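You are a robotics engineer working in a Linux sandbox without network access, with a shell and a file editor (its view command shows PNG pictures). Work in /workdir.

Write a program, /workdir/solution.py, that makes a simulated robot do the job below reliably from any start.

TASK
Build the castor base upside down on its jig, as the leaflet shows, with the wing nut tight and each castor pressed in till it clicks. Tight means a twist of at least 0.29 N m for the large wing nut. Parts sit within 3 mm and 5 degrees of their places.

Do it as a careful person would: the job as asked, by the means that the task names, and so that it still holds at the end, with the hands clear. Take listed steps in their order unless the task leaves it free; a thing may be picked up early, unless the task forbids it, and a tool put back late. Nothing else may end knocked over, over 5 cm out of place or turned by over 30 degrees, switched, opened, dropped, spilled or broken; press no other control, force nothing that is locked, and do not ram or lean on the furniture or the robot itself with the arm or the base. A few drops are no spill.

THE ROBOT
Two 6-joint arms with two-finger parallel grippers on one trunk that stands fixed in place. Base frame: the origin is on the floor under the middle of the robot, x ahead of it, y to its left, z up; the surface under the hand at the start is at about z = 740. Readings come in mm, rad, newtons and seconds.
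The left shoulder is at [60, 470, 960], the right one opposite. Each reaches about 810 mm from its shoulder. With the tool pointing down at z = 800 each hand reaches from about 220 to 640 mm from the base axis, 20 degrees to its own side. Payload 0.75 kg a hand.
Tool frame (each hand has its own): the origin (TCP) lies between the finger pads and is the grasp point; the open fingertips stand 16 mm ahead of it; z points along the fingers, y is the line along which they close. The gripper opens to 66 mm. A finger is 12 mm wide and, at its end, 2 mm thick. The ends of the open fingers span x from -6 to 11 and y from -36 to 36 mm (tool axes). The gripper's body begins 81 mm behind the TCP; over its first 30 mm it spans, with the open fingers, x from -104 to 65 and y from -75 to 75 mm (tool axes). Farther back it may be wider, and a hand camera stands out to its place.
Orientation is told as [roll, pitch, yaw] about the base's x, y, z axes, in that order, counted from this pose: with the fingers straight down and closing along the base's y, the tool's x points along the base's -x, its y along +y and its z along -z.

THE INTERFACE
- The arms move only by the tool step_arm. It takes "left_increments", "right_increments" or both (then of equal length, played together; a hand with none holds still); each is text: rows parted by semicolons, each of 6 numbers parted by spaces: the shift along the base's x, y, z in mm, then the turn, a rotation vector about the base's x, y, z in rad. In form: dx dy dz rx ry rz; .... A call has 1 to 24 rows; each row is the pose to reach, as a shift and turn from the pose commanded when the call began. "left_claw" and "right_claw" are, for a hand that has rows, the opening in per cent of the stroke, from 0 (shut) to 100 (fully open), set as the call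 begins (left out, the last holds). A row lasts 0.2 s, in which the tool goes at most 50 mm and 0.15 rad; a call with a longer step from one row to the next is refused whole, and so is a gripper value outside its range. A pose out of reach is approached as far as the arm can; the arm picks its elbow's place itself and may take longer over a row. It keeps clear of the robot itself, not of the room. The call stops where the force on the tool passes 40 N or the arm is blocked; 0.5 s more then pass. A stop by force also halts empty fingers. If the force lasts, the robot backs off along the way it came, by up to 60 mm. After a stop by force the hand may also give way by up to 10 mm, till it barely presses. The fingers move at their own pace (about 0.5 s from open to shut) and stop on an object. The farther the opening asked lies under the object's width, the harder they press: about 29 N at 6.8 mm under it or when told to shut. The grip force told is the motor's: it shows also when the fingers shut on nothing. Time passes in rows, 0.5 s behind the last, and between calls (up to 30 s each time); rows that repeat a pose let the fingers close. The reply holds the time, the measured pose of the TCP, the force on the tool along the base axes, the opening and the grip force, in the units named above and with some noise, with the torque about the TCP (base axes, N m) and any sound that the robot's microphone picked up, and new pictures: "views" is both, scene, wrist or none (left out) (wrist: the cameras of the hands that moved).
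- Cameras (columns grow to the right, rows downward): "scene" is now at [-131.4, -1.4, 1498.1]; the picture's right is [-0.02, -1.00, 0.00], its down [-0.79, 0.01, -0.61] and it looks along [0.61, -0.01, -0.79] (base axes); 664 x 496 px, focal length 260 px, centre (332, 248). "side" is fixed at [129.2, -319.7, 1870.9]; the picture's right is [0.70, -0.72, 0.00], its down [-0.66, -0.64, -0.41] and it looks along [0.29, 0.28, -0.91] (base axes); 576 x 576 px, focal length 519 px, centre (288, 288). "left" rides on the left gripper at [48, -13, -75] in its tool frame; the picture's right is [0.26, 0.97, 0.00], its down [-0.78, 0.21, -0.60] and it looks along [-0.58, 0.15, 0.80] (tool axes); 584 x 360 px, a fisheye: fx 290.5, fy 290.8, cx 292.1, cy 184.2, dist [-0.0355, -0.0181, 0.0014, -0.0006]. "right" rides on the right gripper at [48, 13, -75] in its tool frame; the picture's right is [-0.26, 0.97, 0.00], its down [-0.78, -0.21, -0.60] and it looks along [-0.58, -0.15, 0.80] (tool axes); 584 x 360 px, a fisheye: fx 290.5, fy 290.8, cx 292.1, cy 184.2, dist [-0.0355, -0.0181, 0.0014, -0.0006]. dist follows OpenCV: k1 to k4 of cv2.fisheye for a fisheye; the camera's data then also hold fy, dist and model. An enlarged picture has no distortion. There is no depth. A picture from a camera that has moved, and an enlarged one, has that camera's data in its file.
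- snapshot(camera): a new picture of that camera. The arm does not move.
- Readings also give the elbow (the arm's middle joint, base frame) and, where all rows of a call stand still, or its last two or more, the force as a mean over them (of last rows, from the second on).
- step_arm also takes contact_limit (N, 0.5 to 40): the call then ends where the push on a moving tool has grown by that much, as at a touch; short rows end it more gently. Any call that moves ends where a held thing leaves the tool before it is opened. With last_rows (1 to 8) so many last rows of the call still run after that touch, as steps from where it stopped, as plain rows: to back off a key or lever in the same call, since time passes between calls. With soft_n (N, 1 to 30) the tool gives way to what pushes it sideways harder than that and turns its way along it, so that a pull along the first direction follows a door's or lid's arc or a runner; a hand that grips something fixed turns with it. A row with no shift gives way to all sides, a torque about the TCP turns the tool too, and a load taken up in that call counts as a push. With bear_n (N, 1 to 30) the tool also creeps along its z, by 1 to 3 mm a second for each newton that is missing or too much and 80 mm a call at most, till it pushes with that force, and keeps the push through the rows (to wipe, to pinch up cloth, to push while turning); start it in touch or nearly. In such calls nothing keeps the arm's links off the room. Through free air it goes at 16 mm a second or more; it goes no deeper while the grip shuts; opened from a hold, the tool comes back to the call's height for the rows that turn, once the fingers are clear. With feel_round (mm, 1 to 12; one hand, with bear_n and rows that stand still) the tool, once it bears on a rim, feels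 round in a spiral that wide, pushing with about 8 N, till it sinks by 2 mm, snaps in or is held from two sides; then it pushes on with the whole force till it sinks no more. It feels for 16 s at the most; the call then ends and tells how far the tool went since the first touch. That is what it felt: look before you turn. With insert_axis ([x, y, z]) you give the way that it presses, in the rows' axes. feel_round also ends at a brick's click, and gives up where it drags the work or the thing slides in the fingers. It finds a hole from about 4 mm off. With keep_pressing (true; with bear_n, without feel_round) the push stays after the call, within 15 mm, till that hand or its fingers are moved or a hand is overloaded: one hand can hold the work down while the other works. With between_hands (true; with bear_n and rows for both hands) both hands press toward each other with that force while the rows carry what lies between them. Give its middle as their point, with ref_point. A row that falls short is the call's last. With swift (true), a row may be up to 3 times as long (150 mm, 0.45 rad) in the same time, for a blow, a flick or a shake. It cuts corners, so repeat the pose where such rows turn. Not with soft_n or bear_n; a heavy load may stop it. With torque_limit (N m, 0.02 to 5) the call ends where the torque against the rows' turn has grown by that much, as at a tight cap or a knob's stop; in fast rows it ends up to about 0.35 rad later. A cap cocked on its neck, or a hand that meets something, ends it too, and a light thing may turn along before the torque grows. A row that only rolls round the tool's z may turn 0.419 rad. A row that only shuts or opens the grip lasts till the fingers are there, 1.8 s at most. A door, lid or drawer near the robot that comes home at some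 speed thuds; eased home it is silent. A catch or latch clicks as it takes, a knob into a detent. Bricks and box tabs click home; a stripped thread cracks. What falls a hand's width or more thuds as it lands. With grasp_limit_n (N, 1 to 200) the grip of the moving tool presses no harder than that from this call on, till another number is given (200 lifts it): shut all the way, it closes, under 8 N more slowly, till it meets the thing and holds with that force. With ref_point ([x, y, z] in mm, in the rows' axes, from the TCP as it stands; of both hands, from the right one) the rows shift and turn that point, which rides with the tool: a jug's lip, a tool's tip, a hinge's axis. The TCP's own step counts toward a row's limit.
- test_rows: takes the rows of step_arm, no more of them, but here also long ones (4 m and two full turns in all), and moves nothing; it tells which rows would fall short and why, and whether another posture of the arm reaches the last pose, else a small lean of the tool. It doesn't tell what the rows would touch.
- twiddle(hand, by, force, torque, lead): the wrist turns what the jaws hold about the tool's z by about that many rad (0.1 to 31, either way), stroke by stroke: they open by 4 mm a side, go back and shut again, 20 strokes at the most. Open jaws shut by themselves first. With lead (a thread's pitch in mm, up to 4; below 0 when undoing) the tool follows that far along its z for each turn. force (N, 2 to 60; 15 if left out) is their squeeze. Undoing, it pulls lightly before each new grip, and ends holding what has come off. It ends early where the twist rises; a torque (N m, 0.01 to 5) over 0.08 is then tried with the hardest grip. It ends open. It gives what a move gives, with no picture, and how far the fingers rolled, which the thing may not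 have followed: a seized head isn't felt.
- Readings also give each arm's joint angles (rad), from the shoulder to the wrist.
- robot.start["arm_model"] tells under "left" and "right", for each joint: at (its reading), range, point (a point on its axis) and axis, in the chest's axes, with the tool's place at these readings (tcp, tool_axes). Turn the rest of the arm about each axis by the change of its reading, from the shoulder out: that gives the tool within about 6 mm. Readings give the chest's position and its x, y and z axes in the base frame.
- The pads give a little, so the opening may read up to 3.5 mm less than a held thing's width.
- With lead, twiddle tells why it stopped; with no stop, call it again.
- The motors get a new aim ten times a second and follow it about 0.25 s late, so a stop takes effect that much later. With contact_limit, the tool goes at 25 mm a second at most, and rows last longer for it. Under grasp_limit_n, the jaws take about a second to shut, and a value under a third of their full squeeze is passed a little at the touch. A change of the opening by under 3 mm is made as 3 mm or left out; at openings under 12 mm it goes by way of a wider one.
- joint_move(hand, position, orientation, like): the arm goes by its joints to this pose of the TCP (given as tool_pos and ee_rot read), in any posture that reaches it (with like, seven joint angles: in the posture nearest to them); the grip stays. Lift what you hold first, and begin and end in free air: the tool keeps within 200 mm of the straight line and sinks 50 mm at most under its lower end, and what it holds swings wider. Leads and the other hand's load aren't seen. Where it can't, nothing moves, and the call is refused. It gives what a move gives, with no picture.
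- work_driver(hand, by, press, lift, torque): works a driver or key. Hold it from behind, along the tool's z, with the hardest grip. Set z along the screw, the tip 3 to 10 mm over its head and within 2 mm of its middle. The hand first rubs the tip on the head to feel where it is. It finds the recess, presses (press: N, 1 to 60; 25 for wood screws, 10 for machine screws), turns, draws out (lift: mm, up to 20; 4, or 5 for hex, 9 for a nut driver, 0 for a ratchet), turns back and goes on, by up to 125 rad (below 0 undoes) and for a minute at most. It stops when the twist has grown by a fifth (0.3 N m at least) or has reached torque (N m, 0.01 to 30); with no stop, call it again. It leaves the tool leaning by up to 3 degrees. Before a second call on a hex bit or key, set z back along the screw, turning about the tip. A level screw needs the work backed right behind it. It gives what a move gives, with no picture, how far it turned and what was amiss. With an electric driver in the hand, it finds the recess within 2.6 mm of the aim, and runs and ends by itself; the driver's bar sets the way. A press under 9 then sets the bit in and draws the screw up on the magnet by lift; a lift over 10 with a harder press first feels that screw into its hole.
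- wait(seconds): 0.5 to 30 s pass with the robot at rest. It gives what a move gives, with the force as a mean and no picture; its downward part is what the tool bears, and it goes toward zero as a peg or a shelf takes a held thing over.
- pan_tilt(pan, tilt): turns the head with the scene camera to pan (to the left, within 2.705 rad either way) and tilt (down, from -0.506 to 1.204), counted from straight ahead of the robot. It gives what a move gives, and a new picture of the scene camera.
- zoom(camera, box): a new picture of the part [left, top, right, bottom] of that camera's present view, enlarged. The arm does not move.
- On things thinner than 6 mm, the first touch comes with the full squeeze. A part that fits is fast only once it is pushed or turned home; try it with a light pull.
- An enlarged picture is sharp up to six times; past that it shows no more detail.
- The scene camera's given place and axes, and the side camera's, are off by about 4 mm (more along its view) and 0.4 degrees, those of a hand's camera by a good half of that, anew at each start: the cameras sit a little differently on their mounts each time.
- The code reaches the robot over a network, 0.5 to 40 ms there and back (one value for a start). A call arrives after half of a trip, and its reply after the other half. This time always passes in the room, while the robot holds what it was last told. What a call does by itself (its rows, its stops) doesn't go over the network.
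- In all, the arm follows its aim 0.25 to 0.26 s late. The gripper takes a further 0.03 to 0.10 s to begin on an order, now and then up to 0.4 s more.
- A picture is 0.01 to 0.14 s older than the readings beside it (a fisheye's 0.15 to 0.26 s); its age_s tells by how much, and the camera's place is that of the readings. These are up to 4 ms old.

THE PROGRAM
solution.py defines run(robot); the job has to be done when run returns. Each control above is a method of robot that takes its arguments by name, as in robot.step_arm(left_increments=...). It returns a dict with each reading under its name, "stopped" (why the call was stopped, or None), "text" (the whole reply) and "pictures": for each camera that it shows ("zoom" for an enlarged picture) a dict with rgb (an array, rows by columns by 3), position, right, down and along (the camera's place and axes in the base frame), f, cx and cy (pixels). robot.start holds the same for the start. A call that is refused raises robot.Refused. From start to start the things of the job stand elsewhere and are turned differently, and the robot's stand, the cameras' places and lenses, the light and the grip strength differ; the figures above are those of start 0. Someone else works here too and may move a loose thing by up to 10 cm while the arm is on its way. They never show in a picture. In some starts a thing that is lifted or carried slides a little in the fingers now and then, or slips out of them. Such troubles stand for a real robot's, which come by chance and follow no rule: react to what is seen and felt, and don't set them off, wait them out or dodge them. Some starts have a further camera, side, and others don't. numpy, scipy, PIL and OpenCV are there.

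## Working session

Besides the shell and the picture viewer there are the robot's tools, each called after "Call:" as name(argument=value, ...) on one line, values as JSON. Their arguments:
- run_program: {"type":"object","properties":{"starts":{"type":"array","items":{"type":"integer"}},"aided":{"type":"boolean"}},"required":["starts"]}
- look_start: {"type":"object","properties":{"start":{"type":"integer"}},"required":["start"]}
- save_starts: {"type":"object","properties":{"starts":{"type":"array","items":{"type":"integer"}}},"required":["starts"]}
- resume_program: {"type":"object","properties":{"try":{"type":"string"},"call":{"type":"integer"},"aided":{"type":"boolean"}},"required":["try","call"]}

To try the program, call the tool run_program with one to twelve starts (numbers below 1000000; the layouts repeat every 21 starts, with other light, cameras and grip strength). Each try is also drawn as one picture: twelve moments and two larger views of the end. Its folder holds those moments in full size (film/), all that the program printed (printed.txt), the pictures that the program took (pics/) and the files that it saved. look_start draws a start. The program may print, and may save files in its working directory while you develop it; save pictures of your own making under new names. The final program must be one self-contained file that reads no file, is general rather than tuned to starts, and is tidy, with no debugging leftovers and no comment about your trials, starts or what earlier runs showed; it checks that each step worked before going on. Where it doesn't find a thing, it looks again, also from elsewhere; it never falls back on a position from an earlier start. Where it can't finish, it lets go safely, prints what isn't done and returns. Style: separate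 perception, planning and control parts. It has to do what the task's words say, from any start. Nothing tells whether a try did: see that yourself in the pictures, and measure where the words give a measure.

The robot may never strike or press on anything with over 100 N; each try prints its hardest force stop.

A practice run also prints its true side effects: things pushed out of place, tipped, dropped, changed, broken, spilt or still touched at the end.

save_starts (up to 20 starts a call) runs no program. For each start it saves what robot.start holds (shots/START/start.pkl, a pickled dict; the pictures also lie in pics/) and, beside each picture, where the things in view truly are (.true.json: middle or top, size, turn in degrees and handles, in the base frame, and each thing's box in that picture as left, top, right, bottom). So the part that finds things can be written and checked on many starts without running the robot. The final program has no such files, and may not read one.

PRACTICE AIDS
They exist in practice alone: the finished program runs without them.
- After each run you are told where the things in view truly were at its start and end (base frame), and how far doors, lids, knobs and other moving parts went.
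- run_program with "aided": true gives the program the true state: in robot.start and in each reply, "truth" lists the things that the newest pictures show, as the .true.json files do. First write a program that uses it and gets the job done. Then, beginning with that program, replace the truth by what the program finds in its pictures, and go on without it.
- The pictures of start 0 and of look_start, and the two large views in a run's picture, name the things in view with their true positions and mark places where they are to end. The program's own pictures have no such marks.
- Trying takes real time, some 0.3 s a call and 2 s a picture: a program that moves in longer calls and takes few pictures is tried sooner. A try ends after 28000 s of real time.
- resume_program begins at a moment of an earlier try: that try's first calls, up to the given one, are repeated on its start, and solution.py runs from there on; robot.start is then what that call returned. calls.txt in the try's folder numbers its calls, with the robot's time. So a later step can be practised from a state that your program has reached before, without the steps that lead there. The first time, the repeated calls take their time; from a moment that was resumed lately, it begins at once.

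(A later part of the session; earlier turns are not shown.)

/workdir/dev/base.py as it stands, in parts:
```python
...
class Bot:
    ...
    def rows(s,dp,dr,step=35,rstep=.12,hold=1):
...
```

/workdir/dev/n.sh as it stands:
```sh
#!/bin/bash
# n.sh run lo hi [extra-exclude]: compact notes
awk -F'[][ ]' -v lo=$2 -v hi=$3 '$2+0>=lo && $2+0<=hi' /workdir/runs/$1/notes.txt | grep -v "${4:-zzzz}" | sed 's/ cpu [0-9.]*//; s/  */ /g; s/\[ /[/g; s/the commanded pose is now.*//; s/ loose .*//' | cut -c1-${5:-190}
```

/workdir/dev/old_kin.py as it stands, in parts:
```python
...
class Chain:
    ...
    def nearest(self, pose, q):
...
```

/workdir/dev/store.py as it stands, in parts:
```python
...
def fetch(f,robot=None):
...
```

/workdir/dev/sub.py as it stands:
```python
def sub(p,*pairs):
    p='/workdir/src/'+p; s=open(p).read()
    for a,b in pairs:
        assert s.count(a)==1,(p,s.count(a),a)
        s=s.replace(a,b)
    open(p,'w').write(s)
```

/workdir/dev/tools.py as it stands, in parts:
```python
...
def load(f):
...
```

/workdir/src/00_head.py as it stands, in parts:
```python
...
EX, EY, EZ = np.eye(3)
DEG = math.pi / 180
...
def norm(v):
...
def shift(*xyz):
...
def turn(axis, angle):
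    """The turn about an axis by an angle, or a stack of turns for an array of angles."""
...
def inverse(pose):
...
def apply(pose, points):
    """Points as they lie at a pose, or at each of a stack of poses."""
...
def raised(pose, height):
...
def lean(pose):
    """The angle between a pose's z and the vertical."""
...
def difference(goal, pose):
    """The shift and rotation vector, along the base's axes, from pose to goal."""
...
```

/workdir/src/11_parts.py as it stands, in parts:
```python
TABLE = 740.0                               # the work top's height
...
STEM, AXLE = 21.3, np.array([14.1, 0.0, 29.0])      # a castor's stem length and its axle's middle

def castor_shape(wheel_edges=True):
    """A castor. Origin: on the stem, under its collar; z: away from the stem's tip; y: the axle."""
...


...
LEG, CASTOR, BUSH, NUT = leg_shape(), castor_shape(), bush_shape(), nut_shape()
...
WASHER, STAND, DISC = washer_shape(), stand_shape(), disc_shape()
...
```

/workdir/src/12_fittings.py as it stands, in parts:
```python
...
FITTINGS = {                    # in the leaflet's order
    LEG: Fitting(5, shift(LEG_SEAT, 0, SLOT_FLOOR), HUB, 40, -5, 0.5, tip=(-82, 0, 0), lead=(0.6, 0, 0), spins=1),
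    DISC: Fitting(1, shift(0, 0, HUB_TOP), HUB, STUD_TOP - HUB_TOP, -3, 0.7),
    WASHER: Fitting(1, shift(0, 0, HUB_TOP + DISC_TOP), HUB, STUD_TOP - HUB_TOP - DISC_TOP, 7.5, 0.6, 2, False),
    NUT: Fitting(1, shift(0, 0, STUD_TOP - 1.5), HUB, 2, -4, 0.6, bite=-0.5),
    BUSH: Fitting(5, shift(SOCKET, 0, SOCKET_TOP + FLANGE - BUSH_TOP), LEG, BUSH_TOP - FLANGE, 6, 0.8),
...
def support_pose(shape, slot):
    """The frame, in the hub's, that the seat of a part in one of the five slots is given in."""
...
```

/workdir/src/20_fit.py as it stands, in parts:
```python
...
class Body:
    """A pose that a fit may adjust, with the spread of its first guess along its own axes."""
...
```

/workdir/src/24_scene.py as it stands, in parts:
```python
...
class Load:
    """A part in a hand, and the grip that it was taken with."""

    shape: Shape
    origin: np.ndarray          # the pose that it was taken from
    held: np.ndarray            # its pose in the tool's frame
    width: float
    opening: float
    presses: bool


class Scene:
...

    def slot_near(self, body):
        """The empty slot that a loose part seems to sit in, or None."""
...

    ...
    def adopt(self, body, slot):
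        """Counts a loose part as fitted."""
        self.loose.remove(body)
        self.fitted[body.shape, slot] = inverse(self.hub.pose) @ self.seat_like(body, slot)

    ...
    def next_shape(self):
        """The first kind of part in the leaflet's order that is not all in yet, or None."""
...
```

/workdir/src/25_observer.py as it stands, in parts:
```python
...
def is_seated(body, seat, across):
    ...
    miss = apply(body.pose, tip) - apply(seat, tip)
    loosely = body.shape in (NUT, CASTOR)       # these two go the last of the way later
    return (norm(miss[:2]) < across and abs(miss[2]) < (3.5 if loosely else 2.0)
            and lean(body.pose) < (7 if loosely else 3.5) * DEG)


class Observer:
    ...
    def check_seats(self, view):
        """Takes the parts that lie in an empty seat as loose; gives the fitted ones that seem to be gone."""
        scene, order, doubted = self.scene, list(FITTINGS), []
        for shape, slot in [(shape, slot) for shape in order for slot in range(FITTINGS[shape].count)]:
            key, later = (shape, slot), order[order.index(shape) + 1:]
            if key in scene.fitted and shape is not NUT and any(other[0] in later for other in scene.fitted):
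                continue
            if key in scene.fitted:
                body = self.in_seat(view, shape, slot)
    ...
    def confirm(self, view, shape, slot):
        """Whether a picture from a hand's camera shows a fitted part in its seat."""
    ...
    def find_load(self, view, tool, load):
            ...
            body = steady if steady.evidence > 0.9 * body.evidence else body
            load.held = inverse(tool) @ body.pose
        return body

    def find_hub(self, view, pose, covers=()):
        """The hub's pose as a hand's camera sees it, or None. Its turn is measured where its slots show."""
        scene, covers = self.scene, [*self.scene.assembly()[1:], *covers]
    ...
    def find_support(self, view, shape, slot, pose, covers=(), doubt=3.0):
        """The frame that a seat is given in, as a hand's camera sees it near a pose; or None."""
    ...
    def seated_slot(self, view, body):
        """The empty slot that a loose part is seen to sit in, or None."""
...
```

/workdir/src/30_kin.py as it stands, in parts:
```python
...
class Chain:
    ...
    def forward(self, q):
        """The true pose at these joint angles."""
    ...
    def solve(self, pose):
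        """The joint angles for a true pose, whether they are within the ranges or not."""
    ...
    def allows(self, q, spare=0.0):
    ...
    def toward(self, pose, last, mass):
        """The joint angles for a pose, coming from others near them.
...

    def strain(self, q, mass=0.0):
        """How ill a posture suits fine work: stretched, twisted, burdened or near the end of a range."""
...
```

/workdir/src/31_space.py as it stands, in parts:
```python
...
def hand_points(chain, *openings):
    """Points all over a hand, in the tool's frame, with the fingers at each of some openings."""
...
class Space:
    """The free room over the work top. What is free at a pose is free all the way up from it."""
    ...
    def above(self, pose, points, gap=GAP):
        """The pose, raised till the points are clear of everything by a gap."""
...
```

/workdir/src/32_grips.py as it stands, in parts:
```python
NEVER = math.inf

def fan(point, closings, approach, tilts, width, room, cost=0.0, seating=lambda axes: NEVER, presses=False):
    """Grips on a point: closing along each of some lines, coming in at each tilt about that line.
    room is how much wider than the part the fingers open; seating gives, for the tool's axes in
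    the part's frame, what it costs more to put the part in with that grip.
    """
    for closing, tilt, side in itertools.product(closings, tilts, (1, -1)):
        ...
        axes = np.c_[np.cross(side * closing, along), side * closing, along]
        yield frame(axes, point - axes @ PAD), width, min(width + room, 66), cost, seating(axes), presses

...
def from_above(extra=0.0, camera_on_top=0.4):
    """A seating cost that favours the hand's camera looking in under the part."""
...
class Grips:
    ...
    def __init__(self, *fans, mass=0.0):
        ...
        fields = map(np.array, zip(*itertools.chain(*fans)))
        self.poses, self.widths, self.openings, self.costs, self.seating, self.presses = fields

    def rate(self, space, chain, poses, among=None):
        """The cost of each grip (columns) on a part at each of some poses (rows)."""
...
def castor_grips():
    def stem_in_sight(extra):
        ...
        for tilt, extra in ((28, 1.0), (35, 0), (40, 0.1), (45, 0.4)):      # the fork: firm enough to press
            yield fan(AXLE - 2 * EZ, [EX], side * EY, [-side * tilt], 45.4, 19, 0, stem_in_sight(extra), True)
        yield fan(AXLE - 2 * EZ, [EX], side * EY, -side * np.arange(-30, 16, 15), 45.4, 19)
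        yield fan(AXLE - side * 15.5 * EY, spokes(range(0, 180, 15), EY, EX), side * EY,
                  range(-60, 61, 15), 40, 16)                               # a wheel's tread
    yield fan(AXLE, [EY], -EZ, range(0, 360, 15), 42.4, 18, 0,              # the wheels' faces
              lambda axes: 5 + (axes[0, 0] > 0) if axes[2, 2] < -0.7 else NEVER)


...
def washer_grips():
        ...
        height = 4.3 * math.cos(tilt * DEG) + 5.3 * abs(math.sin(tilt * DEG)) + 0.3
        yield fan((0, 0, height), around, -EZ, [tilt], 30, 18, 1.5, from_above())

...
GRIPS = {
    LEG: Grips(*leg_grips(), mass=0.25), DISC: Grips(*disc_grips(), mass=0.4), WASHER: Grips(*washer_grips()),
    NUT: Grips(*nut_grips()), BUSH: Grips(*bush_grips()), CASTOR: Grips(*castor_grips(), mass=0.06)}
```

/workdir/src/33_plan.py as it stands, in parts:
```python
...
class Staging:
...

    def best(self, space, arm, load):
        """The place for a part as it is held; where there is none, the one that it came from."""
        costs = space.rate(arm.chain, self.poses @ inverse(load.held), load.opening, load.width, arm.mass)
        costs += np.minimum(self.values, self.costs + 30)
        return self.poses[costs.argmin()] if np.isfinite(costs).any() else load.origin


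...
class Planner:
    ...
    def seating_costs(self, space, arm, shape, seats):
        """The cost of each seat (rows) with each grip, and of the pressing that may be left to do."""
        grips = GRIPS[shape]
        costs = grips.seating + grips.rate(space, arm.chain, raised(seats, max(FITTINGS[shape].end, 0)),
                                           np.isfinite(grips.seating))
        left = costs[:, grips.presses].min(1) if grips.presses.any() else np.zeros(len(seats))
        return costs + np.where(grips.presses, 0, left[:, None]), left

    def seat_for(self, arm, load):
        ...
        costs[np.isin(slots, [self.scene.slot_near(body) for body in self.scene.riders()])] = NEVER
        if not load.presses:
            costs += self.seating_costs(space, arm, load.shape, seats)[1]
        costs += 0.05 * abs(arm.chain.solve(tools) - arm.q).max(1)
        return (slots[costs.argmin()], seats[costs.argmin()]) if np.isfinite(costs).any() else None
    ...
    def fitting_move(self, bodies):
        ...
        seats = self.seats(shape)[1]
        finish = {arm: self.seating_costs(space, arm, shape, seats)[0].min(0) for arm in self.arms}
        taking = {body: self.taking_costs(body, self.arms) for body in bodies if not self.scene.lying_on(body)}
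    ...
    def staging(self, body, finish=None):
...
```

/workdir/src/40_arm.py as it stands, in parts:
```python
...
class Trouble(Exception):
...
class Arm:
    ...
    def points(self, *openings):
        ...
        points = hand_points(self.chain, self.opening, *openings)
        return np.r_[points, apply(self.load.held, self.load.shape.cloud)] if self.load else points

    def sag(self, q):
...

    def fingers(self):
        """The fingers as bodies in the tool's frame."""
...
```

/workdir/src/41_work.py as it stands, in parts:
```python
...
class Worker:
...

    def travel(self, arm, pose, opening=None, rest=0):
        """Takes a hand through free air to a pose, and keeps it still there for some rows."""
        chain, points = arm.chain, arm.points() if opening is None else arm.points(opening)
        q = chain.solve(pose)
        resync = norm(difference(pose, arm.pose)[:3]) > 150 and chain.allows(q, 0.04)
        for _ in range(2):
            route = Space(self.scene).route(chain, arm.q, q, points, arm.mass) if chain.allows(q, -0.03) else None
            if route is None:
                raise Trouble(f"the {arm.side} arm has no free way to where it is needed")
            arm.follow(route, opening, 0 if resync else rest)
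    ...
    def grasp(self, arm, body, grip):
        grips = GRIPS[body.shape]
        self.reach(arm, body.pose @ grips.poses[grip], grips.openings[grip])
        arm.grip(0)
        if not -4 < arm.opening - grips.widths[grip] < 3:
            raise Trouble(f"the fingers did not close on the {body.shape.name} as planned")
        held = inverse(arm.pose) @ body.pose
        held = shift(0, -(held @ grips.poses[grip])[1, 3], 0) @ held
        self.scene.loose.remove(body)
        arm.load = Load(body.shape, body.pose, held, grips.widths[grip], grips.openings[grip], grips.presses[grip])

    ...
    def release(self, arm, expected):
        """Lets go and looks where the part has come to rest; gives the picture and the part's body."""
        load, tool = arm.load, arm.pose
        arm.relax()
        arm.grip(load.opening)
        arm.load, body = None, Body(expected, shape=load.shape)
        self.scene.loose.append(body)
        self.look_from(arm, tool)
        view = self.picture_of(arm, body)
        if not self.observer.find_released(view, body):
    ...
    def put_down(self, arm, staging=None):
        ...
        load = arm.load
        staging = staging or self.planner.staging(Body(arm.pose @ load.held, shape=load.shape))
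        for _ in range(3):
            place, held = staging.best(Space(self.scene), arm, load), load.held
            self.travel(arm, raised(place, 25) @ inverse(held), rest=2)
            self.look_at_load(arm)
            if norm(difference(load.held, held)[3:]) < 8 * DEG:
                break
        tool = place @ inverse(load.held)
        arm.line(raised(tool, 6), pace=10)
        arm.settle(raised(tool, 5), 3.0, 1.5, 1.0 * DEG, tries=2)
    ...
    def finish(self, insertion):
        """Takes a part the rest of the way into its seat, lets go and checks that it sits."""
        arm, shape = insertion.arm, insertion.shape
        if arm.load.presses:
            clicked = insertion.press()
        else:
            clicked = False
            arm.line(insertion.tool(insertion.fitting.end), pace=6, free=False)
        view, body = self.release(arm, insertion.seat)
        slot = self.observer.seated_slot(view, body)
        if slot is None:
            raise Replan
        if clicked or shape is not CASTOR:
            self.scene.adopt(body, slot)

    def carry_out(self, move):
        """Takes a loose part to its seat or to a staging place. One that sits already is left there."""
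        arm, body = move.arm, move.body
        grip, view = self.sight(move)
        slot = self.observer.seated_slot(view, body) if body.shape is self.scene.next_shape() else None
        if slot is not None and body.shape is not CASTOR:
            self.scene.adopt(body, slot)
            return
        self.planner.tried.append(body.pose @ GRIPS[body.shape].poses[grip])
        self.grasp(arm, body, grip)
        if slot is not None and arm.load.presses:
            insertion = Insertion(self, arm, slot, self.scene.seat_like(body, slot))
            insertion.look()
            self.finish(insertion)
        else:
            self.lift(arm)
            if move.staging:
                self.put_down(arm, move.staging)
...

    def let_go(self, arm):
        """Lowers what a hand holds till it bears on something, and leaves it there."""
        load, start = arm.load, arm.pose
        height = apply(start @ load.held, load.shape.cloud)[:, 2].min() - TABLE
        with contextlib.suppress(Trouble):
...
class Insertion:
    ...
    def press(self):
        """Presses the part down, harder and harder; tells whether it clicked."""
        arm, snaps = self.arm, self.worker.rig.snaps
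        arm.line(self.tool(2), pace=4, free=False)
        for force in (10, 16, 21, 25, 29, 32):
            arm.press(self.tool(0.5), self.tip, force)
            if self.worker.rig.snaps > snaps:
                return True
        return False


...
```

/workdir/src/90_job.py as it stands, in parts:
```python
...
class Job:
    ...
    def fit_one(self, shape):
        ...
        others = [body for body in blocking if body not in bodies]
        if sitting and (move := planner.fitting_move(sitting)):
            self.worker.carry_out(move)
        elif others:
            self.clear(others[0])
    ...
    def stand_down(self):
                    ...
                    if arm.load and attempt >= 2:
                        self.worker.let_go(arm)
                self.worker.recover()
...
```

```bash
cd /workdir && dev/n.sh 039_start74 449 472 zzzz 230 | head -16; ls runs/039_start74/st | tail -3; grep -h "  press" runs/03[6-9]*/notes.txt | sed 's/  */ /g' | awk '{print $4, $0}' | cut -c1-120 | head -50; cat dev/lib.py | head -30
```

```text
[449 547s] find_released leg s0.81 n370 d[1. -0. 0.1 0.1 -0. -0.1] 
[449 547s] seated_slot hub s0.71 n529 d[-0.6 -0.5 0.2 -0.1 0.1 -1. ] 3
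[449 547s] FITTED leg 3
[449 547s] MOVE right castor [741.8 -407.9 752.2] cost 13.0 staging
[451 555s] sync left moved [-1. 0.3 -0.9 -0.1 0.3 0.4] bias was [0.1 -0. -0.1 0.1 0.1 -0.1] miss [-2.2 -1.2 -0.2 0.2 -0. 0.1] strength 14.0 res 9.9 True
[453 559s] sync right moved [1.2 -0.4 0.9 -0.1 -0.3 -0. ] bias was [0.1 -0. 0.3 0.1 0. -0.1] miss [-1.5 2.1 -1.6 0.1 0.2 0.2] strength 14.0 res 3.5 True
[455 560s] refine castor s0.68 n359 d[-3.7 2. 3.3 -0.3 -0. -0.6] 
[460 565s] grasp 393 tilt 31 q [0.11 1.02 0.96 0.05 0.6 -0.07] miss [-0. -0.5 0.1 0.2 0.5 -0. ] width 38.6 of 40.0 F [-3.8 -0.1 0.2]
[461 566s] lift [1.9 0.4 37. -0. -0.9 0. ] res 2.31
[463 571s] sync right moved [2.6 -0.7 -1.3 0.3 0. -0.5] bias was [0.1 -0. 0.3 0.1 -0.4 -0.2] miss [-1.8 0.1 -4.5 -0.3 0.4 0. ] strength 14.0 res 2.4 True
[465 572s] find_load castor s0.66 n318 d[-5.1 2.4 -14.8 9.9 27.4 -1.1] 
[467 578s] sync right moved [0.5 1.1 -0.7 0.1 -0.2 0.2] bias was [-0.1 0.2 0. -0. 0.1 -0.2] miss [-0.4 -2.8 -4.7 -0.3 0.4 0.1] strength 14.0 res 2.2 True
[469 579s] find_load castor s0.68 n319 d[-0.1 4. -12.4 23.1 2.1 -0.1] 
[471 582s] find_load castor s0.67 n312 d[-0.6 5.7 -15.3 29.1 2.6 -0.1] 
[471 582s] TROUBLE Trouble a move of the right arm is out of reach ['fit_one', 'carry_out', '_', 'carry_out', 'put_down', 'line', 'trace']
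[472 584s] TROUBLE Trouble the right arm has no free way to where it is needed ['recover', 'put_down', 'travel']
0449.pkl
0471.pkl
0472.pkl
10 [773 862s] press 10 tip [-3.2 1.6 0.2] rot [ 1.8 1.3 -2. ] F [ 6.2 3.4 19.6]
16 [774 864s] press 16 tip [-4. 4. -1.4] rot [ 3.9 2.2 -3.8] F [10.5 8.1 25.5]
10 [812 903s] press 10 tip [-0.6 -1.5 -1. ] rot [-2.7 -2.4 1.8] F [ 7.7 8. 19.2]
10 [847 946s] press 10 tip [ 1.3 -0.1 0.8] rot [-0.7 -0.8 0.4] F [-1.7 -2.2 12.2]
16 [848 947s] press 16 tip [ 1.5 -1. -0.2] rot [-1. -1.6 0.6] F [ 0.8 0.7 20.1]
10 [891 1007s] press 10 tip [ 0.4 -1.7 -0.6] rot [-2.6 -1.8 1.7] F [ 6.2 6.5 19.6]
10 [951 1085s] press 10 tip [-1.9 -1.1 -0.5] rot [ 1.8 1.5 -1.5] F [ 1.7 -2.2 16.5]
16 [952 1087s] press 16 tip [-3.4 -0.1 -2.4] rot [ 3.7 2.4 -2.6] F [ 2.1 -1.5 22.1]
10 [1078 1154s] press 10 tip [-1.4 0.6 -0.5] rot [ 2.1 1.4 -1.9] F [ 6.8 -1.2 19.6]
16 [1079 1156s] press 16 tip [-2.5 3.1 -1.7] rot [ 3.8 2.2 -2.9] F [12.4 3.9 27.4]
10 [1116 1200s] press 10 tip [ 1.6 -2.3 -0.6] rot [-1.5 -2.8 1.6] F [-0.8 4.8 17.9]
10 [1161 1256s] press 10 tip [ 1.3 -0. 1.4] rot [-0.9 -0.6 0.5] F [ 0.3 0.7 13.9]
16 [1162 1258s] press 16 tip [ 0.7 -0.9 0.5] rot [-1.3 -0.3 0.1] F [ 5.7 3.1 18.4]
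10 [1221 1335s] press 10 tip [-1.9 -0.1 -0.2] rot [ 2.1 2.2 -1.6] F [ 9.2 9. 17.5]
10 [1282 1416s] press 10 tip [-2.2 -0.5 -0.2] rot [ 0.9 2.2 -1.3] F [ 3.8 3.3 17.8]
16 [1283 1418s] press 16 tip [-5. 0.4 -2.5] rot [ 2.2 4.3 -2.5] F [ 6.9 7. 22.8]
10 [854 952s] press 10 tip [-1.5 -0.3 0. ] rot [ 1. 0.6 -1.6] F [ 5.4 1.4 18.3]
16 [855 953s] press 16 tip [-1.7 0.4 -0.7] rot [ 1.7 0.6 -2.6] F [ 7.7 -0.2 27.9]
10 [905 1015s] press 10 tip [-0.2 -3.3 -0.3] rot [-1.7 -2.2 1.5] F [ 0.6 5.3 22.6]
10 [950 1069s] press 10 tip [-1.2 -2.7 -0. ] rot [-2.7 -0.6 1.6] F [ 1.5 4.4 22.6]
10 [1019 1158s] press 10 tip [ -0.3 -11.1 -5.9] rot [-2.9 -2. 2.5] F [ 1.5 1. 19. ]
16 [1020 1160s] press 16 tip [ 0.1 -12. -6.1] rot [-3.3 -3.4 3.9] F [-2.1 4.3 30.1]
21 [1021 1161s] press 21 tip [ 1.3 -13.3 -6.2] rot [-3.8 -5. 5.1] F [ 2.4 10.5 38.1]
25 [1022 1162s] press 25 tip [ 1. -14.3 -6.4] rot [-4.1 -5.4 5.6] F [-1.6 -0.6 -0.3]
10 [1086 1224s] press 10 tip [ 0.3 -3.6 -1.1] rot [-1.3 -2.5 2. ] F [ 2.1 7.3 18.4]
10 [1128 1270s] press 10 tip [-0.9 0.1 -0. ] rot [-0.7 -1.2 0.8] F [ 1.4 1.6 17. ]
10 [968 1116s] press 10 tip [-1.1 0.2 0.5] rot [ 0.9 0.7 -1.5] F [ 6.6 2. 17.5]
16 [969 1117s] press 16 tip [-1.3 1.1 -0.8] rot [ 1.7 0.8 -2.5] F [ 9.5 2.6 24. ]
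10 [1018 1175s] press 10 tip [ 0.4 -1.7 -0.2] rot [-1.5 -1.4 2.3] F [ 5.6 4.9 19.3]
16 [1019 1176s] press 16 tip [ 0.1 -3.7 -2.5] rot [-4. -1.6 2.8] F [ 8.3 8.7 28.7]
10 [1119 1303s] press 10 tip [ 0.6 -1.8 -0.4] rot [-1.4 -3. 2.2] F [ 3.6 7. 17.6]
10 [1169 1361s] press 10 tip [ 0.7 -1.5 0.3] rot [-1.3 -0.7 0.5] F [ 4.6 2.2 13.1]
16 [1170 1363s] press 16 tip [-0. -3. -0.8] rot [-2. -0.5 0.8] F [ 7.5 4.3 17.9]
10 [964 1034s] press 10 tip [-0.4 -2.6 -1. ] rot [-0.9 -1.2 1.3] F [ 4.2 8. 17.6]
10 [1018 1099s] press 10 tip [-1.9 1.6 -1.1] rot [ 2.9 0.3 -2.1] F [ 1.7 -4.5 20.1]
10 [1070 1167s] press 10 tip [-3.2 -0.2 -0.2] rot [ 0.5 2.1 -0.8] F [ 4.8 5.3 17.8]
10 [1106 1211s] press 10 tip [ 0.5 -1.4 -1. ] rot [-1.4 -1.7 2.1] F [ 5.9 6.2 20.5]
10 [1163 1274s] press 10 tip [ 0.2 -1.7 -0.2] rot [-2.1 -1.1 1.2] F [ 7.5 2.4 12.9]
16 [1164 1276s] press 16 tip [-1.2 -4.3 -1.5] rot [-2.8 -0.5 0.9] F [ 6.9 4.5 19.6]
10 [904 994s] press 10 tip [-1. -0.6 0.3] rot [ 1. 0.5 -2.1] F [ 7.8 1.7 18.8]
16 [905 995s] press 16 tip [-2.1 0.9 -0.2] rot [ 2.2 0.5 -3.5] F [11.7 3.6 26.6]
10 [948 1039s] press 10 tip [-1. -3.1 0.2] rot [-2.6 -0.8 1.3] F [ 3.2 4.4 20.3]
10 [983 1080s] press 10 tip [-1.2 -5.2 -0.6] rot [-1.6 -2.5 2.2] F [ 1.2 5.5 19.8]
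10 [1031 1138s] press 10 tip [-1.2 -2. -0.7] rot [-2.2 -1.4 1.7] F [ 4.2 6.1 18.8]
10 [1076 1192s] press 10 tip [-0.1 -2.9 -0. ] rot [-2.1 -0.9 0.9] F [-1. 2. 16.8]
16 [1077 1194s] press 16 tip [-0.7 -3.7 -0.6] rot [-2.8 -0.6 0.9] F [ 5.2 3.9 22.8]
10 [848 965s] press 10 tip [ 0.1 -2. -0.3] rot [-0.7 -1.1 2.2] F [ 2.5 5.8 17.7]
16 [849 966s] press 16 tip [ 1.4 -5.1 -1.8] rot [-1.7 -2.1 3.3] F [-2.2 5.5 24.9]
10 [885 1003s] press 10 tip [-1.6 -2.1 -0.7] rot [-2.3 -1.5 2.1] F [ 5.3 5.6 20.8]
10 [937 1068s] press 10 tip [-3.8 -1.6 -0.5] rot [ 0.5 2.7 -1.1] F [ 4.2 4.5 18.9]
import glob,sys
sys.path.insert(0,'/workdir/dev')
for _f in sorted(glob.glob('/workdir/src/*.py')): exec(compile(open(_f).read(),_f,'exec'))
exec(compile(open('/workdir/dev/store.py').read(),'store','exec'))
from tools import load,pics,tile,rect
import pickle,json,time,os
def draw(view,bodies,scale=1,crop=None,gamma=1,pad=15):
    im=cv2.resize((255*(view.rgb/255.)**gamma).astype(np.uint8),None,fx=scale,fy=scale,interpolation=cv2.INTER_CUBIC); allp=[]
    for b in bodies:
        pl,tg,_=visible_edges(view,b,bodies)
        if not len(pl): continue
        px,n,_=edge_pixels(view,b,pl,tg); o,t=match_edges(view,px,n,1.)
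        if crop is None or crop is True or b is crop: allp.append(px)
        for p,tt in zip(px,t):
            q=(p+.5)*scale-.5
            cv2.circle(im,(int(round(q[0])),int(round(q[1]))),1,(0,255,0) if tt>.4 else (255,0,0),-1)
    if crop is not None and allp:
        a=np.vstack(allp); lo=np.maximum((a.min(0)-pad)*scale,0).astype(int); hi=((a.max(0)+pad)*scale).astype(int)
        im=im[lo[1]:hi[1],lo[0]:hi[0]]
    return im
def shapefit(build,P,sight,free,iters=6,widths=(3,2,1.3,1,1,1),prior=3.):
    """build(P)->dict name->Shape; sight: [(view,[bodies with .kind])]; fits params `free` with all poses"""
    for it in range(iters):
        S=build(P)
        for v,g in sight:
            for b in g: b.shape=S[b.kind]
        dS=[build({**P,k:P[k]+1e-3}) for k in free]
        bodies=[b for b in dict.fromkeys(b for v,g in sight for b in(v.camera,*g)) if b.spread is not None]
        sl={b:slice(6*i,6*i+6) for i,b in enumerate(bodies)}; n=6*len(bodies); N=np.zeros((n+len(free),)*2); g_=np.zeros(len(N))
        N[n:,n:]=np.eye(len(free))/prior**2; w=widths[min(it,len(widths)-1)]; res=[]
```

```bash
cd /workdir && grep -n -B8 -A22 "press 10 tip \[ -0.3 -11.1" runs/03[6-9]*/notes.txt | sed 's/  */ /g; s/ cpu [0-9.]*//' | cut -c1-210; cat > /tmp/t74.py <<'E'
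import sys; sys.path.insert(0,'/workdir/dev')
from lib import *
class R: pass
j=fetch('/workdir/runs/039_start74/st/0472.pkl',R())
w=j.worker; arm=j.rig.arms[1]; load=arm.load
print(arm.q, arm.pose.round(2))
st=w.planner.staging(Body(arm.pose@load.held,shape=load.shape))
space=Space(j.scene)
c=space.rate(arm.chain, st.poses @ inverse(load.held), load.opening, load.width, arm.mass)
print(len(c),np.isfinite(c).sum(), np.isfinite(st.values).sum())
E
OMP_NUM_THREADS=1 python3 /tmp/t74.py
```

```text
runs/038_start52/notes.txt-604-[1010 1150s] find_support leg s0.74 n162 d[-2.1 1.5 -0.9 -0.3 -0.2 -0.4]
runs/038_start52/notes.txt-605-[1010 1150s] look miss [ 5.3 0.7 31.9] rot [ 3. -1. 3.3] F [-0.2 -0.5 0.1] w 40.0 m -1
runs/038_start52/notes.txt-606-[1015 1153s] find_load castor s0.55 n247 d[ 0.3 0.5 -0.2 0.9 -0.6 -0.1]
runs/038_start52/notes.txt-607-[1015 1153s] find_support leg s0.70 n193 d[-0.3 -1. -0.2 -0.1 0.2 -0.5]
runs/038_start52/notes.txt-608-[1015 1153s] look miss [-0.2 -0.2 25.2] rot [-0.4 0.6 0.5] F [ 1.1 1.2 -1. ] w 40.0 m 12
runs/038_start52/notes.txt-609-[1017 1155s] find_load castor s0.59 n222 d[ 1.3 -0.8 -0.6 -1.2 -2.7 0.7]
runs/038_start52/notes.txt-610-[1017 1155s] find_support leg s0.59 n214 d[1. 0.7 0.2 0.3 0.1 0.4]
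runs/038_start52/notes.txt-611-[1017 1155s] look miss [-0.6 -2.2 10.7] rot [-2.2 -0.9 -0.4] F [-1.7 -2.6 3.2] w 40.0 m 44
runs/038_start52/notes.txt:612:[1019 1158s] press 10 tip [ -0.3 -11.1 -5.9] rot [-2.9 -2. 2.5] F [ 1.5 1. 19. ]
runs/038_start52/notes.txt-613-[1020 1160s] press 16 tip [ 0.1 -12. -6.1] rot [-3.3 -3.4 3.9] F [-2.1 4.3 30.1]
runs/038_start52/notes.txt-614-[1021 1161s] press 21 tip [ 1.3 -13.3 -6.2] rot [-3.8 -5. 5.1] F [ 2.4 10.5 38.1]
runs/038_start52/notes.txt-615-[1022 1162s] STOP stopped in row 3 (right hand): the force on the tool passed its limit at 44 N (the readings are from after the stop); the commanded pose is now the measured one
runs/038_start52/notes.txt-616-[1022 1162s] press 25 tip [ 1. -14.3 -6.4] rot [-4.1 -5.4 5.6] F [-1.6 -0.6 -0.3]
runs/038_start52/notes.txt-617-[1022 1162s] TROUBLE Stopped the right arm stopped: stopped in row 3 (right hand): the force on the tool passed its limit at 44 N (the readings are from after the stop); the comma
runs/038_start52/notes.txt-618-[1024 1164s] sync right moved [-0.3 -0.2 0.9 0.1 0.2 -0.1] bias was [-0.1 0.2 0.2 0.6 0.2 -0.2] strength 14.0 res 4.2 True
runs/038_start52/notes.txt-619-[1027 1172s] sync right moved [-0.5 -0.3 -0.7 -0.2 0.1 0.1] bias was [-0.1 0.4 -0.2 0.1 0.2 -0. ] miss [-2.3 -0.7 -4.3 -0. 0.8 -0.1] strength 14.0 res 4.1 True
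runs/038_start52/notes.txt-620-[1029 1173s] find_load castor LOST s0.00 n0 d[0. 0. 0. 0. 0. 0.]
runs/038_start52/notes.txt-621-[1031 1176s] release [ 429.4 -588.4 761.2] off [ 0. -1.4 5.6 0.1 0.5 0.6] tilt 34 q [-0.19 0.89 1.26 -0.25 1.59 -0.3 ] F [-9.8 2.4 19.5]
runs/038_start52/notes.txt-622-[1035 1179s] find_released castor LOST s0.00 n0 d[0. 0. 0. 0. 0. 0.] castor s0.51 n312 d[ 18. 5.5 1.7 0.5 2.4 -17.6]
runs/038_start52/notes.txt-623-[1037 1183s] sync right moved [-1.5 0.4 -0.3 0. 0.4 0. ] bias was [ 0. 0.5 -0.2 -0.1 0.1 -0.2] miss [ 0.4 -0.6 -0.6 -0.1 0.2 0.1] strength 14.0 res 9.8 True
runs/038_start52/notes.txt-624-[1049 1183s] overview turned 20.7 fitted 16 missing {} loose [('cast', 682, -376, 762), ('cast', 464, -592, 761)]
runs/038_start52/notes.txt-625-[1049 1183s] MOVE right castor [ 463.7 -591.9 760.6] cost 0.8 
runs/038_start52/notes.txt-626-[1051 1190s] sync right moved [ 1.3 -0.3 -0.1 -0. -0.2 -0.1] bias was [-0.1 -0. 0.3 -0.2 0.2 -0. ] miss [-2.3 -1. -1.1 0. 0.6 0. ] strength 14.0 res 3.4 True
runs/038_start52/notes.txt-627-[1053 1191s] refine castor s0.67 n343 d[0.9 2.2 0.9 0.3 0.4 0.4]
runs/038_start52/notes.txt-628-[1053 1191s] seated_slot None
runs/038_start52/notes.txt-629-[1058 1197s] grasp 234 tilt 36 q [-0.41 1.01 1.05 0.21 1.72 0.28] miss [-1. 0.5 1. 0.2 0.4 -0.2] width 44.4 of 44.4 F [-4.7 2.1 2.5]
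runs/038_start52/notes.txt-630-[1059 1198s] lift [-0.5 -0. 31.7 0. -0. 0.1] res 3.60
runs/038_start52/notes.txt-631-[1062 1206s] sync right moved [ 0. 0.2 -0.8 -0. -0. -0.1] bias was [ 0. 0.2 0.4 0.2 -0. -0. ] miss [ 0.1 0.9 1.7 0.4 -0.1 -0.3] strength 14.0 res 3.8 True
runs/038_start52/notes.txt-632-[1064 1207s] find_load castor s0.76 n252 d[ 0.6 0.4 -1.6 2.2 1.6 0. ]
runs/038_start52/notes.txt-633-[1064 1207s] find_support leg s0.75 n189 d[ 1.4 0.8 -0.3 0.2 -0. -0.5]
runs/038_start52/notes.txt-634-[1064 1207s] look miss [ 25.9 -20.7 35.8] rot [2.4 1.5 0.2] F [ 0.4 0.1 -0.8] w 44.4 m 31
[ 0.364  1.131  0.766 -1.071  1.056  0.402] [[  -0.82   -0.08    0.57  716.2 ]
 [  -0.48    0.63   -0.61 -386.  ]
 [  -0.31   -0.77   -0.56  827.75]
 [   0.      0.      0.      1.  ]]
432 0 432
```

```bash
cd /workdir && cat > /tmp/cz.py <<'E'
import sys,glob,re; sys.path.insert(0,'/workdir/dev')
from lib import *
class R: pass
for d in sorted(glob.glob('/workdir/runs/03[3-9]_*')):
    try: notes=open(d+'/notes.txt').read().splitlines()
    except: continue
    out=[]
    for i,l in enumerate(notes):
        if 'seated_slot leg' in l:
            n=int(re.match(r'\[(\d+)',l)[1]); f=d+'/o/%04d_seated_slot.pkl'%n
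            try: o,view,a=fetch(f,R())
            except Exception as e: continue
            body=a[0]
            if body.shape is not CASTOR: continue
            slot=o.scene.slot_near(body)
            sup=o.find_support(view,CASTOR,slot,o.scene.hub.pose@support_pose(CASTOR,slot),[body])
            if sup is None: continue
            seat=sup@FITTINGS[CASTOR].seat; tip=FITTINGS[CASTOR].tip
            miss=apply(body.pose,tip)-apply(seat,tip)
            fr=[x for x in notes[i-1:i] if 'find_released' in x]
            rz=re.findall(r'd\[([^\]]*)\]',fr[0])[-1].split()[-1] if fr else 're'
            out.append('%s%.1f/%.1f(%s)'%('' if 'FITTED' in notes[i+1] else 'U',miss[2],lean(body.pose)/DEG,rz))
    print(d[14:],*out)
E
OMP_NUM_THREADS=1 python3 /tmp/cz.py
```

```text
033_start26
035_start24 0.6/0.2(-1.9) -0.0/0.5(0.5) 0.1/0.5(-1.) 0.2/0.3(0.5) -0.3/0.2(0.2)
035_start34 0.6/0.1(-3.1) -0.1/0.2(-1.8) 0.1/0.2(0.4) -0.5/1.1(1.1) 0.2/0.2(-0.7)
035_start39 0.1/0.1(1.2) -0.2/0.3(-2.) 0.3/0.5(-0.1) -0.2/1.7(0.4) 0.1/0.3(0.5)
035_start47
036_start42 0.2/1.4(-2.) -0.6/0.5(0.2) 0.1/0.2(0.4) -0.5/0.2(0.6) 0.3/0.2(-2.1)
036_start43
036_start49
036_start68 0.5/0.2(-2.6) 0.7/0.1(1.3) 0.8/0.2(0.4) 0.3/0.1(-1.9) 0.1/0.2(-1.3)
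037_start43
038_start52 0.1/0.5(-2.2) -0.2/0.7(-0.1) -0.5/0.6(0.2) 0.2/0.2(2.) 0.2/0.1(-0.1)
038_start53 -0.4/1.8(-1.7) 0.3/0.1(1.4) 0.1/0.3(1.8) 0.2/0.1(0.)
038_start64 -0.6/0.7(-1.3) 0.1/0.4(-2.5) 0.1/0.8(-1.5) -0.1/1.0(0.2) 0.1/0.0(-0.)
038_start70 -0.6/1.8(-3.3) -0.5/0.5(-0.3) 0.1/0.9(0.8) 0.1/0.3(0.5) 0.9/0.1(0.6)
039_start20 0.6/0.0(2.4) -0.2/0.2(0.5) 0.2/0.2(-0.6) U0.6/0.1(re) U-0.6/2.8(re) -0.4/2.7(-3.9) 0.1/0.4(-2.6)
039_start73 -0.5/0.4(-1.6) -0.4/0.6(1.4) 0.2/0.1(-1.1) -0.1/1.0(-2.1) 0.5/0.2(0.3)
039_start74
039_start85 -0.4/0.5(0.1) -0.0/0.4(-3.2) 0.4/0.4(-2.2) U0.5/0.4(re) U-0.6/2.5(re) 0.7/0.3(1.7) 0.1/0.2(0.8)
```

```bash
cd /workdir && cp -r src src_039 && cat > /tmp/e1.py <<'E'
import sys; sys.path.insert(0,'/workdir/dev')
from sub import sub
sub('30_kin.py',
('''    def strain(self, q, mass=0.0):''',
'''    def nearest(self, pose):
        """The joint angles for a pose or, if it is out of range, for one near it."""
        return self.toward(pose, np.clip(self.solve(pose), self.low - 0.03, np.minimum(self.high + 0.03, self.stops[1])), 0)

    def strain(self, q, mass=0.0):'''))
sub('32_grips.py',
('''seating=lambda axes: NEVER, presses=False):''','''seating=lambda axes: NEVER, swivels=False):'''),
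('''    the part's frame, what it costs more to put the part in with that grip.
''','''    the part's frame, what it costs more to put the part in with that grip; swivels says that
    the grip is on a castor's wheel, about which its fork can swing.
'''),
('''cost, seating(axes), presses''','''cost, seating(axes), swivels'''),
('''self.seating, self.presses = fields''','''self.seating, self.swivels = fields'''),
('''45.4, 19, 0, stem_in_sight(extra), True)''','''45.4, 19, 0, stem_in_sight(extra))'''),
('''                  range(-60, 61, 15), 40, 16)                               # a wheel's tread
    yield fan(AXLE, [EY], -EZ, range(0, 360, 15), 42.4, 18, 0,              # the wheels' faces
              lambda axes: 5 + (axes[0, 0] > 0) if axes[2, 2] < -0.7 else NEVER)
''','''                  range(-60, 61, 15), 40, 16, 0.3, swivels=True)            # a wheel's tread
    yield fan(AXLE, [EY], -EZ, range(0, 360, 15), 42.4, 18, 0.3, swivels=True)      # the wheels' faces
'''),
('''around, -EZ, [tilt], 30, 18, 1.5, from_above())''','''around, -EZ, [tilt], 30, 18, 3.5, from_above())'''))
sub('24_scene.py',
('''    origin: np.ndarray          # the pose that it was taken from
''','''    tool: np.ndarray            # the tool's pose when it was taken
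'''),
('''    presses: bool
''','''    swivels: bool               # whether it is a castor that is held by a wheel

    @property
    def cloud(self):
        """Points all over the part, in the tool's frame, in any way that it may have swung."""
        poses = self.held @ swivel(np.arange(8 if self.swivels else 1) * 45 * DEG)
        return apply(poses, self.shape.cloud).reshape(-1, 3)
'''),
('''        """Counts a loose part as fitted."""
        self.loose.remove(body)
''','''        """Counts a part as fitted."""
        self.loose = [other for other in self.loose if other is not body]
'''))
sub('11_parts.py',
('''def castor_shape(wheel_edges=True):''','''def swivel(angles):
    """The turns of a castor's fork about the axle."""
    return shift(AXLE) @ turn(EY, angles) @ shift(-AXLE)


def castor_shape(wheel_edges=True):'''))
sub('25_observer.py',
('''    loosely = body.shape in (NUT, CASTOR)       # these two go the last of the way later
    return (norm(miss[:2]) < across and abs(miss[2]) < (3.5 if loosely else 2.0)
            and lean(body.pose) < (7 if loosely else 3.5) * DEG)
''','''    along, tilt = {NUT: (3.5, 7), CASTOR: (1.0, 3.5)}.get(body.shape, (2.0, 3.5))
    return norm(miss[:2]) < across and abs(miss[2]) < along and lean(body.pose) < tilt * DEG
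'''),
('''        scene, order, doubted = self.scene, list(FITTINGS), []
        for shape, slot in [(shape, slot) for shape in order for slot in range(FITTINGS[shape].count)]:
            key, later = (shape, slot), order[order.index(shape) + 1:]
            if key in scene.fitted and shape is not NUT and any(other[0] in later for other in scene.fitted):
                continue
''','''        scene, doubted = self.scene, []
        for shape, slot in [(shape, slot) for shape in FITTINGS for slot in range(FITTINGS[shape].count)]:
            key = (shape, slot)
            if key in scene.fitted and scene.is_held_in(shape, slot):
                continue
'''),
('''            load.held = inverse(tool) @ body.pose
        return body
''','''            held = inverse(tool) @ body.pose
            swing = inverse(held) @ load.held
            load.held = held @ swivel(math.atan2(swing[0, 2], swing[0, 0]) * load.swivels)
        return body
'''))
sub('24_scene.py',
('''    def slot_near(self, body):''','''    def is_held_in(self, shape, slot):
        """Whether another part has been fitted over a seat."""
        cover = {LEG: (DISC, 0), DISC: (WASHER, 0), WASHER: (NUT, 0), BUSH: (CASTOR, slot)}.get(shape)
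        return cover in self.fitted

    def slot_near(self, body):'''))
sub('33_plan.py',
('''    def best(self, space, arm, load):
        """The place for a part as it is held; where there is none, the one that it came from."""
''','''    def best(self, space, arm, load):
        """Some places for a part as it is held, the best first."""
'''),
('''        return self.poses[costs.argmin()] if np.isfinite(costs).any() else load.origin
''','''        return [self.poses[k] for k in costs.argsort()[:8] if costs[k] < NEVER]
'''),
('''        """The cost of each seat (rows) with each grip, and of the pressing that may be left to do."""
        grips = GRIPS[shape]
        costs = grips.seating + grips.rate(space, arm.chain, raised(seats, max(FITTINGS[shape].end, 0)),
                                           np.isfinite(grips.seating))
        left = costs[:, grips.presses].min(1) if grips.presses.any() else np.zeros(len(seats))
        return costs + np.where(grips.presses, 0, left[:, None]), left
''','''        """The cost of each seat (rows) with each grip."""
        grips, poses = GRIPS[shape], raised(seats, max(FITTINGS[shape].end, 0))
        return grips.seating + grips.rate(space, arm.chain, poses, np.isfinite(grips.seating))
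'''),
('''        if not load.presses:
            costs += self.seating_costs(space, arm, load.shape, seats)[1]
''',''),
('''self.seating_costs(space, arm, shape, seats)[0].min(0)''','''self.seating_costs(space, arm, shape, seats).min(0)'''))
sub('40_arm.py',
('''        return np.r_[points, apply(self.load.held, self.load.shape.cloud)] if self.load else points
''','''        return np.r_[points, self.load.cloud] if self.load else points
'''),
('''    def fingers(self):''','''    def unload(self):
        """Lets go of the load where it is."""
        load, self.load = self.load, None
        self.relax()
        self.grip(load.opening)

    def fingers(self):'''))
sub('41_work.py',
('''    def travel(self, arm, pose, opening=None, rest=0):
        """Takes a hand through free air to a pose, and keeps it still there for some rows."""
        chain, points = arm.chain, arm.points() if opening is None else arm.points(opening)
        q = chain.solve(pose)
        resync = norm(difference(pose, arm.pose)[:3]) > 150 and chain.allows(q, 0.04)
        for _ in range(2):
            route = Space(self.scene).route(chain, arm.q, q, points, arm.mass) if chain.allows(q, -0.03) else None
            if route is None:
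''','''    def route(self, arm, pose, opening=None):
        """The joint angles on a free way to a pose, or to one very near it; or None."""
        q, points = arm.chain.nearest(pose), arm.points(arm.opening if opening is None else opening)
        miss = difference(pose, arm.chain.forward(q))
        if norm(miss[:3]) > 8 or norm(miss[3:]) > 10 * DEG:
            return None
        return Space(self.scene).route(arm.chain, arm.q, q, points, arm.mass)

    def travel(self, arm, pose, opening=None, rest=0):
        """Takes a hand through free air to a pose, and keeps it still there for some rows."""
        q = arm.chain.nearest(pose)
        resync = norm(difference(pose, arm.pose)[:3]) > 150 and arm.chain.allows(q, 0.04)
        for _ in range(2):
            route = self.route(arm, pose, opening)
            if route is None:
'''),
('''        grips = GRIPS[body.shape]
        self.reach(arm, body.pose @ grips.poses[grip], grips.openings[grip])
''','''        grips = GRIPS[body.shape]
        tool, opening = body.pose @ grips.poses[grip], grips.openings[grip]
        if apply(tool, hand_points(arm.chain, opening))[:, 2].min() < TABLE + 1:
            tool = raised(tool, -1.2)       # a flat part is taken with the fingertips on the work top
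        self.reach(arm, tool, opening)
'''),
('''Load(body.shape, body.pose, held, grips.widths[grip], grips.openings[grip], grips.presses[grip])''',
 '''Load(body.shape, arm.pose, held, grips.widths[grip], opening, grips.swivels[grip])'''),
('''        load, tool = arm.load, arm.pose
        arm.relax()
        arm.grip(load.opening)
        arm.load, body = None, Body(expected, shape=load.shape)
        self.scene.loose.append(body)
        self.look_from(arm, tool)
''','''        tool, body = arm.pose, Body(expected, shape=arm.load.shape)
        self.scene.loose.append(body)
        arm.unload()
        self.look_from(arm, tool)
'''),
('''        staging = staging or self.planner.staging(Body(arm.pose @ load.held, shape=load.shape))
        for _ in range(3):
            place, held = staging.best(Space(self.scene), arm, load), load.held
            self.travel(arm, raised(place, 25) @ inverse(held), rest=2)
            self.look_at_load(arm)
            if norm(difference(load.held, held)[3:]) < 8 * DEG:
                break
        tool = place @ inverse(load.held)
''','''        staging = staging or self.planner.staging(Body(load.tool @ load.held, shape=load.shape))
        for _ in range(3):
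            places, held = staging.best(Space(self.scene), arm, load), load.held
            place = next((place for place in places if self.route(arm, raised(place, 25) @ inverse(held)) is not None), None)
            if place is None:
                break
            self.travel(arm, raised(place, 25) @ inverse(held), rest=2)
            self.look_at_load(arm)
            if norm(difference(load.held, held)[3:]) < 8 * DEG:
                self.set_down(arm, place)
                return
        self.put_back(arm)
        raise Trouble(f"no place was found for the {load.shape.name}")

    def set_down(self, arm, place):
        tool = place @ inverse(arm.load.held)
'''),
('''        arm, shape = insertion.arm, insertion.shape
        if arm.load.presses:
            clicked = insertion.press()
        else:
            clicked = False
            arm.line(insertion.tool(insertion.fitting.end), pace=6, free=False)
        view, body = self.release(arm, insertion.seat)
        slot = self.observer.seated_slot(view, body)
        if slot is None:
            raise Replan
        if clicked or shape is not CASTOR:
            self.scene.adopt(body, slot)
''','''        arm = insertion.arm
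        if insertion.shape is not CASTOR:
            arm.line(insertion.tool(insertion.fitting.end), pace=6, free=False)
        elif insertion.press():
            self.leave_clicked(arm, Body(insertion.seat, shape=CASTOR), insertion.slot)
            return
        view, body = self.release(arm, insertion.seat)
        slot = self.observer.seated_slot(view, body)
        if slot is None:
            raise Replan
        self.scene.adopt(body, slot)

    def leave_clicked(self, arm, castor, slot):
        """Lets go of a castor that has clicked. It counts as fitted at once, so that it is not pulled at again."""
        tool = arm.pose
        self.scene.adopt(castor, slot)
        arm.unload()
        self.look_from(arm, tool)
        if not self.observer.confirm(self.picture_of(arm, castor), CASTOR, slot):
            raise Trouble("a castor is not to be seen in its seat")
'''),
('''        """Takes a loose part to its seat or to a staging place. One that sits already is left there."""
        arm, body = move.arm, move.body
        grip, view = self.sight(move)
        slot = self.observer.seated_slot(view, body) if body.shape is self.scene.next_shape() else None
        if slot is not None and body.shape is not CASTOR:
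            self.scene.adopt(body, slot)
            return
        self.planner.tried.append(body.pose @ GRIPS[body.shape].poses[grip])
        self.grasp(arm, body, grip)
        if slot is not None and arm.load.presses:
''','''        """Takes a loose part to its seat or to a staging place.

        One that sits already is left there; a castor that stands in its bush is pressed home.
        """
        arm, body = move.arm, move.body
        grip, view = self.sight(move)
        if body.shape is self.scene.next_shape() and body.shape is not CASTOR:
            slot = self.observer.seated_slot(view, body)
            if slot is not None:
                self.scene.adopt(body, slot)
                return
        self.planner.tried.append(body.pose @ GRIPS[body.shape].poses[grip])
        self.grasp(arm, body, grip)
        slot = self.scene.slot_near(body)
        if body.shape is CASTOR and slot is not None and lean(body.pose) < 8 * DEG and not move.staging:
'''),
('''    def let_go(self, arm):
        """Lowers what a hand holds till it bears on something, and leaves it there."""
        load, start = arm.load, arm.pose
        height''','''    def put_back(self, arm):
        """Lowers what a hand holds till it bears on something: where it was taken, if there is a way there."""
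        with contextlib.suppress(Trouble):
            self.travel(arm, Space(self.scene).above(arm.load.tool, arm.points()))
        load, start = arm.load, arm.pose
        height'''),
('''        arm.relax()
        arm.grip(load.opening)
        arm.load = None
''','''        self.planner.hints.append(apply(arm.pose @ load.held, load.shape.middle))
        arm.unload()
'''),
('''        arm, snaps = self.arm, self.worker.rig.snaps
        arm.line(self.tool(2), pace=4, free=False)
        for force in (10, 16, 21, 25, 29, 32):
            arm.press(self.tool(0.5), self.tip, force)
            if self.worker.rig.snaps > snaps:
                return True
        return False
''','''        rig = self.worker.rig
        snaps = rig.snaps
        with contextlib.suppress(Stopped):
            self.arm.line(self.tool(2), pace=4, free=False)
            for force in (10, 16, 21, 25):
                if rig.snaps == snaps:
                    self.arm.press(self.tool(0.5), self.tip, force)
        return rig.snaps > snaps
'''))
sub('90_job.py',
('''                        self.worker.let_go(arm)''','''                        self.worker.put_back(arm)'''),
('''        if sitting and (move := planner.fitting_move(sitting)):
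''','''        if sitting and (move := planner.fitting_move(sitting)):
            self.surveyed = None        # taking it out may disturb what lies under it
'''))
E
python3 /tmp/e1.py; grep -n "SWIVELS" src/*.py; grep -n "def turn" -A12 src/00_head.py | head -50; grep -n "presses\|origin\|let_go" src/*.py dev/*.py | grep -v "^dev/old" | head
```

```text
src/23_survey.py:77:SWIVELS = np.array([    # the turns of a castor that leave its wheels as they are, in six groups
src/23_survey.py:108:             for group in body.pose @ SWIVELS]
60:def turn(axis, angle):
61-    """The turn about an axis by an angle, or a stack of turns for an array of angles."""
62-    cross, angle = np.cross(np.eye(3), axis), np.asarray(angle)[..., None, None]
63-    return frame(np.eye(3) + np.sin(angle) * cross + (1 - np.cos(angle)) * (cross @ cross))
64-
65-
66-def inverse(pose):
67-    axes = np.swapaxes(pose[..., :3, :3], -1, -2)
68-    return frame(axes, -(axes @ pose[..., :3, 3:])[..., 0])
69-
70-
71-def apply(pose, points):
72-    """Points as they lie at a pose, or at each of a stack of poses."""
--
77:def turned_about(pose, point, axis, angle):
78-    """The pose, turned about an axis through a point; both are given in the base frame."""
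79-    return shift(point) @ turn(axis, angle) @ shift(-np.asarray(point)) @ pose
80-
81-
82-def raised(pose, height):
83-    return shift(0, 0, height) @ pose
84-
85-
86-def lean(pose):
87-    """The angle between a pose's z and the vertical."""
88-    return angle_between(pose[:3, 2], EZ)
89-
src/00_head.py:119:    """The pose after a shift and a turn about its origin, both along the base's axes."""
src/22_search.py:110:        rests are the poses that the shape may have over the origin of its support.
src/40_arm.py:83:            chunk, origin = np.clip(aims[first:first + 24], *self.chain.stops), self.chain.reading(self.aim)
src/40_arm.py:84:            rows = [difference(self.chain.reading(aim), origin) for aim in chunk]
dev/d1.py:12:place=st.best(Space(j.scene),arm,load); print('origin?',place is load.origin)
```

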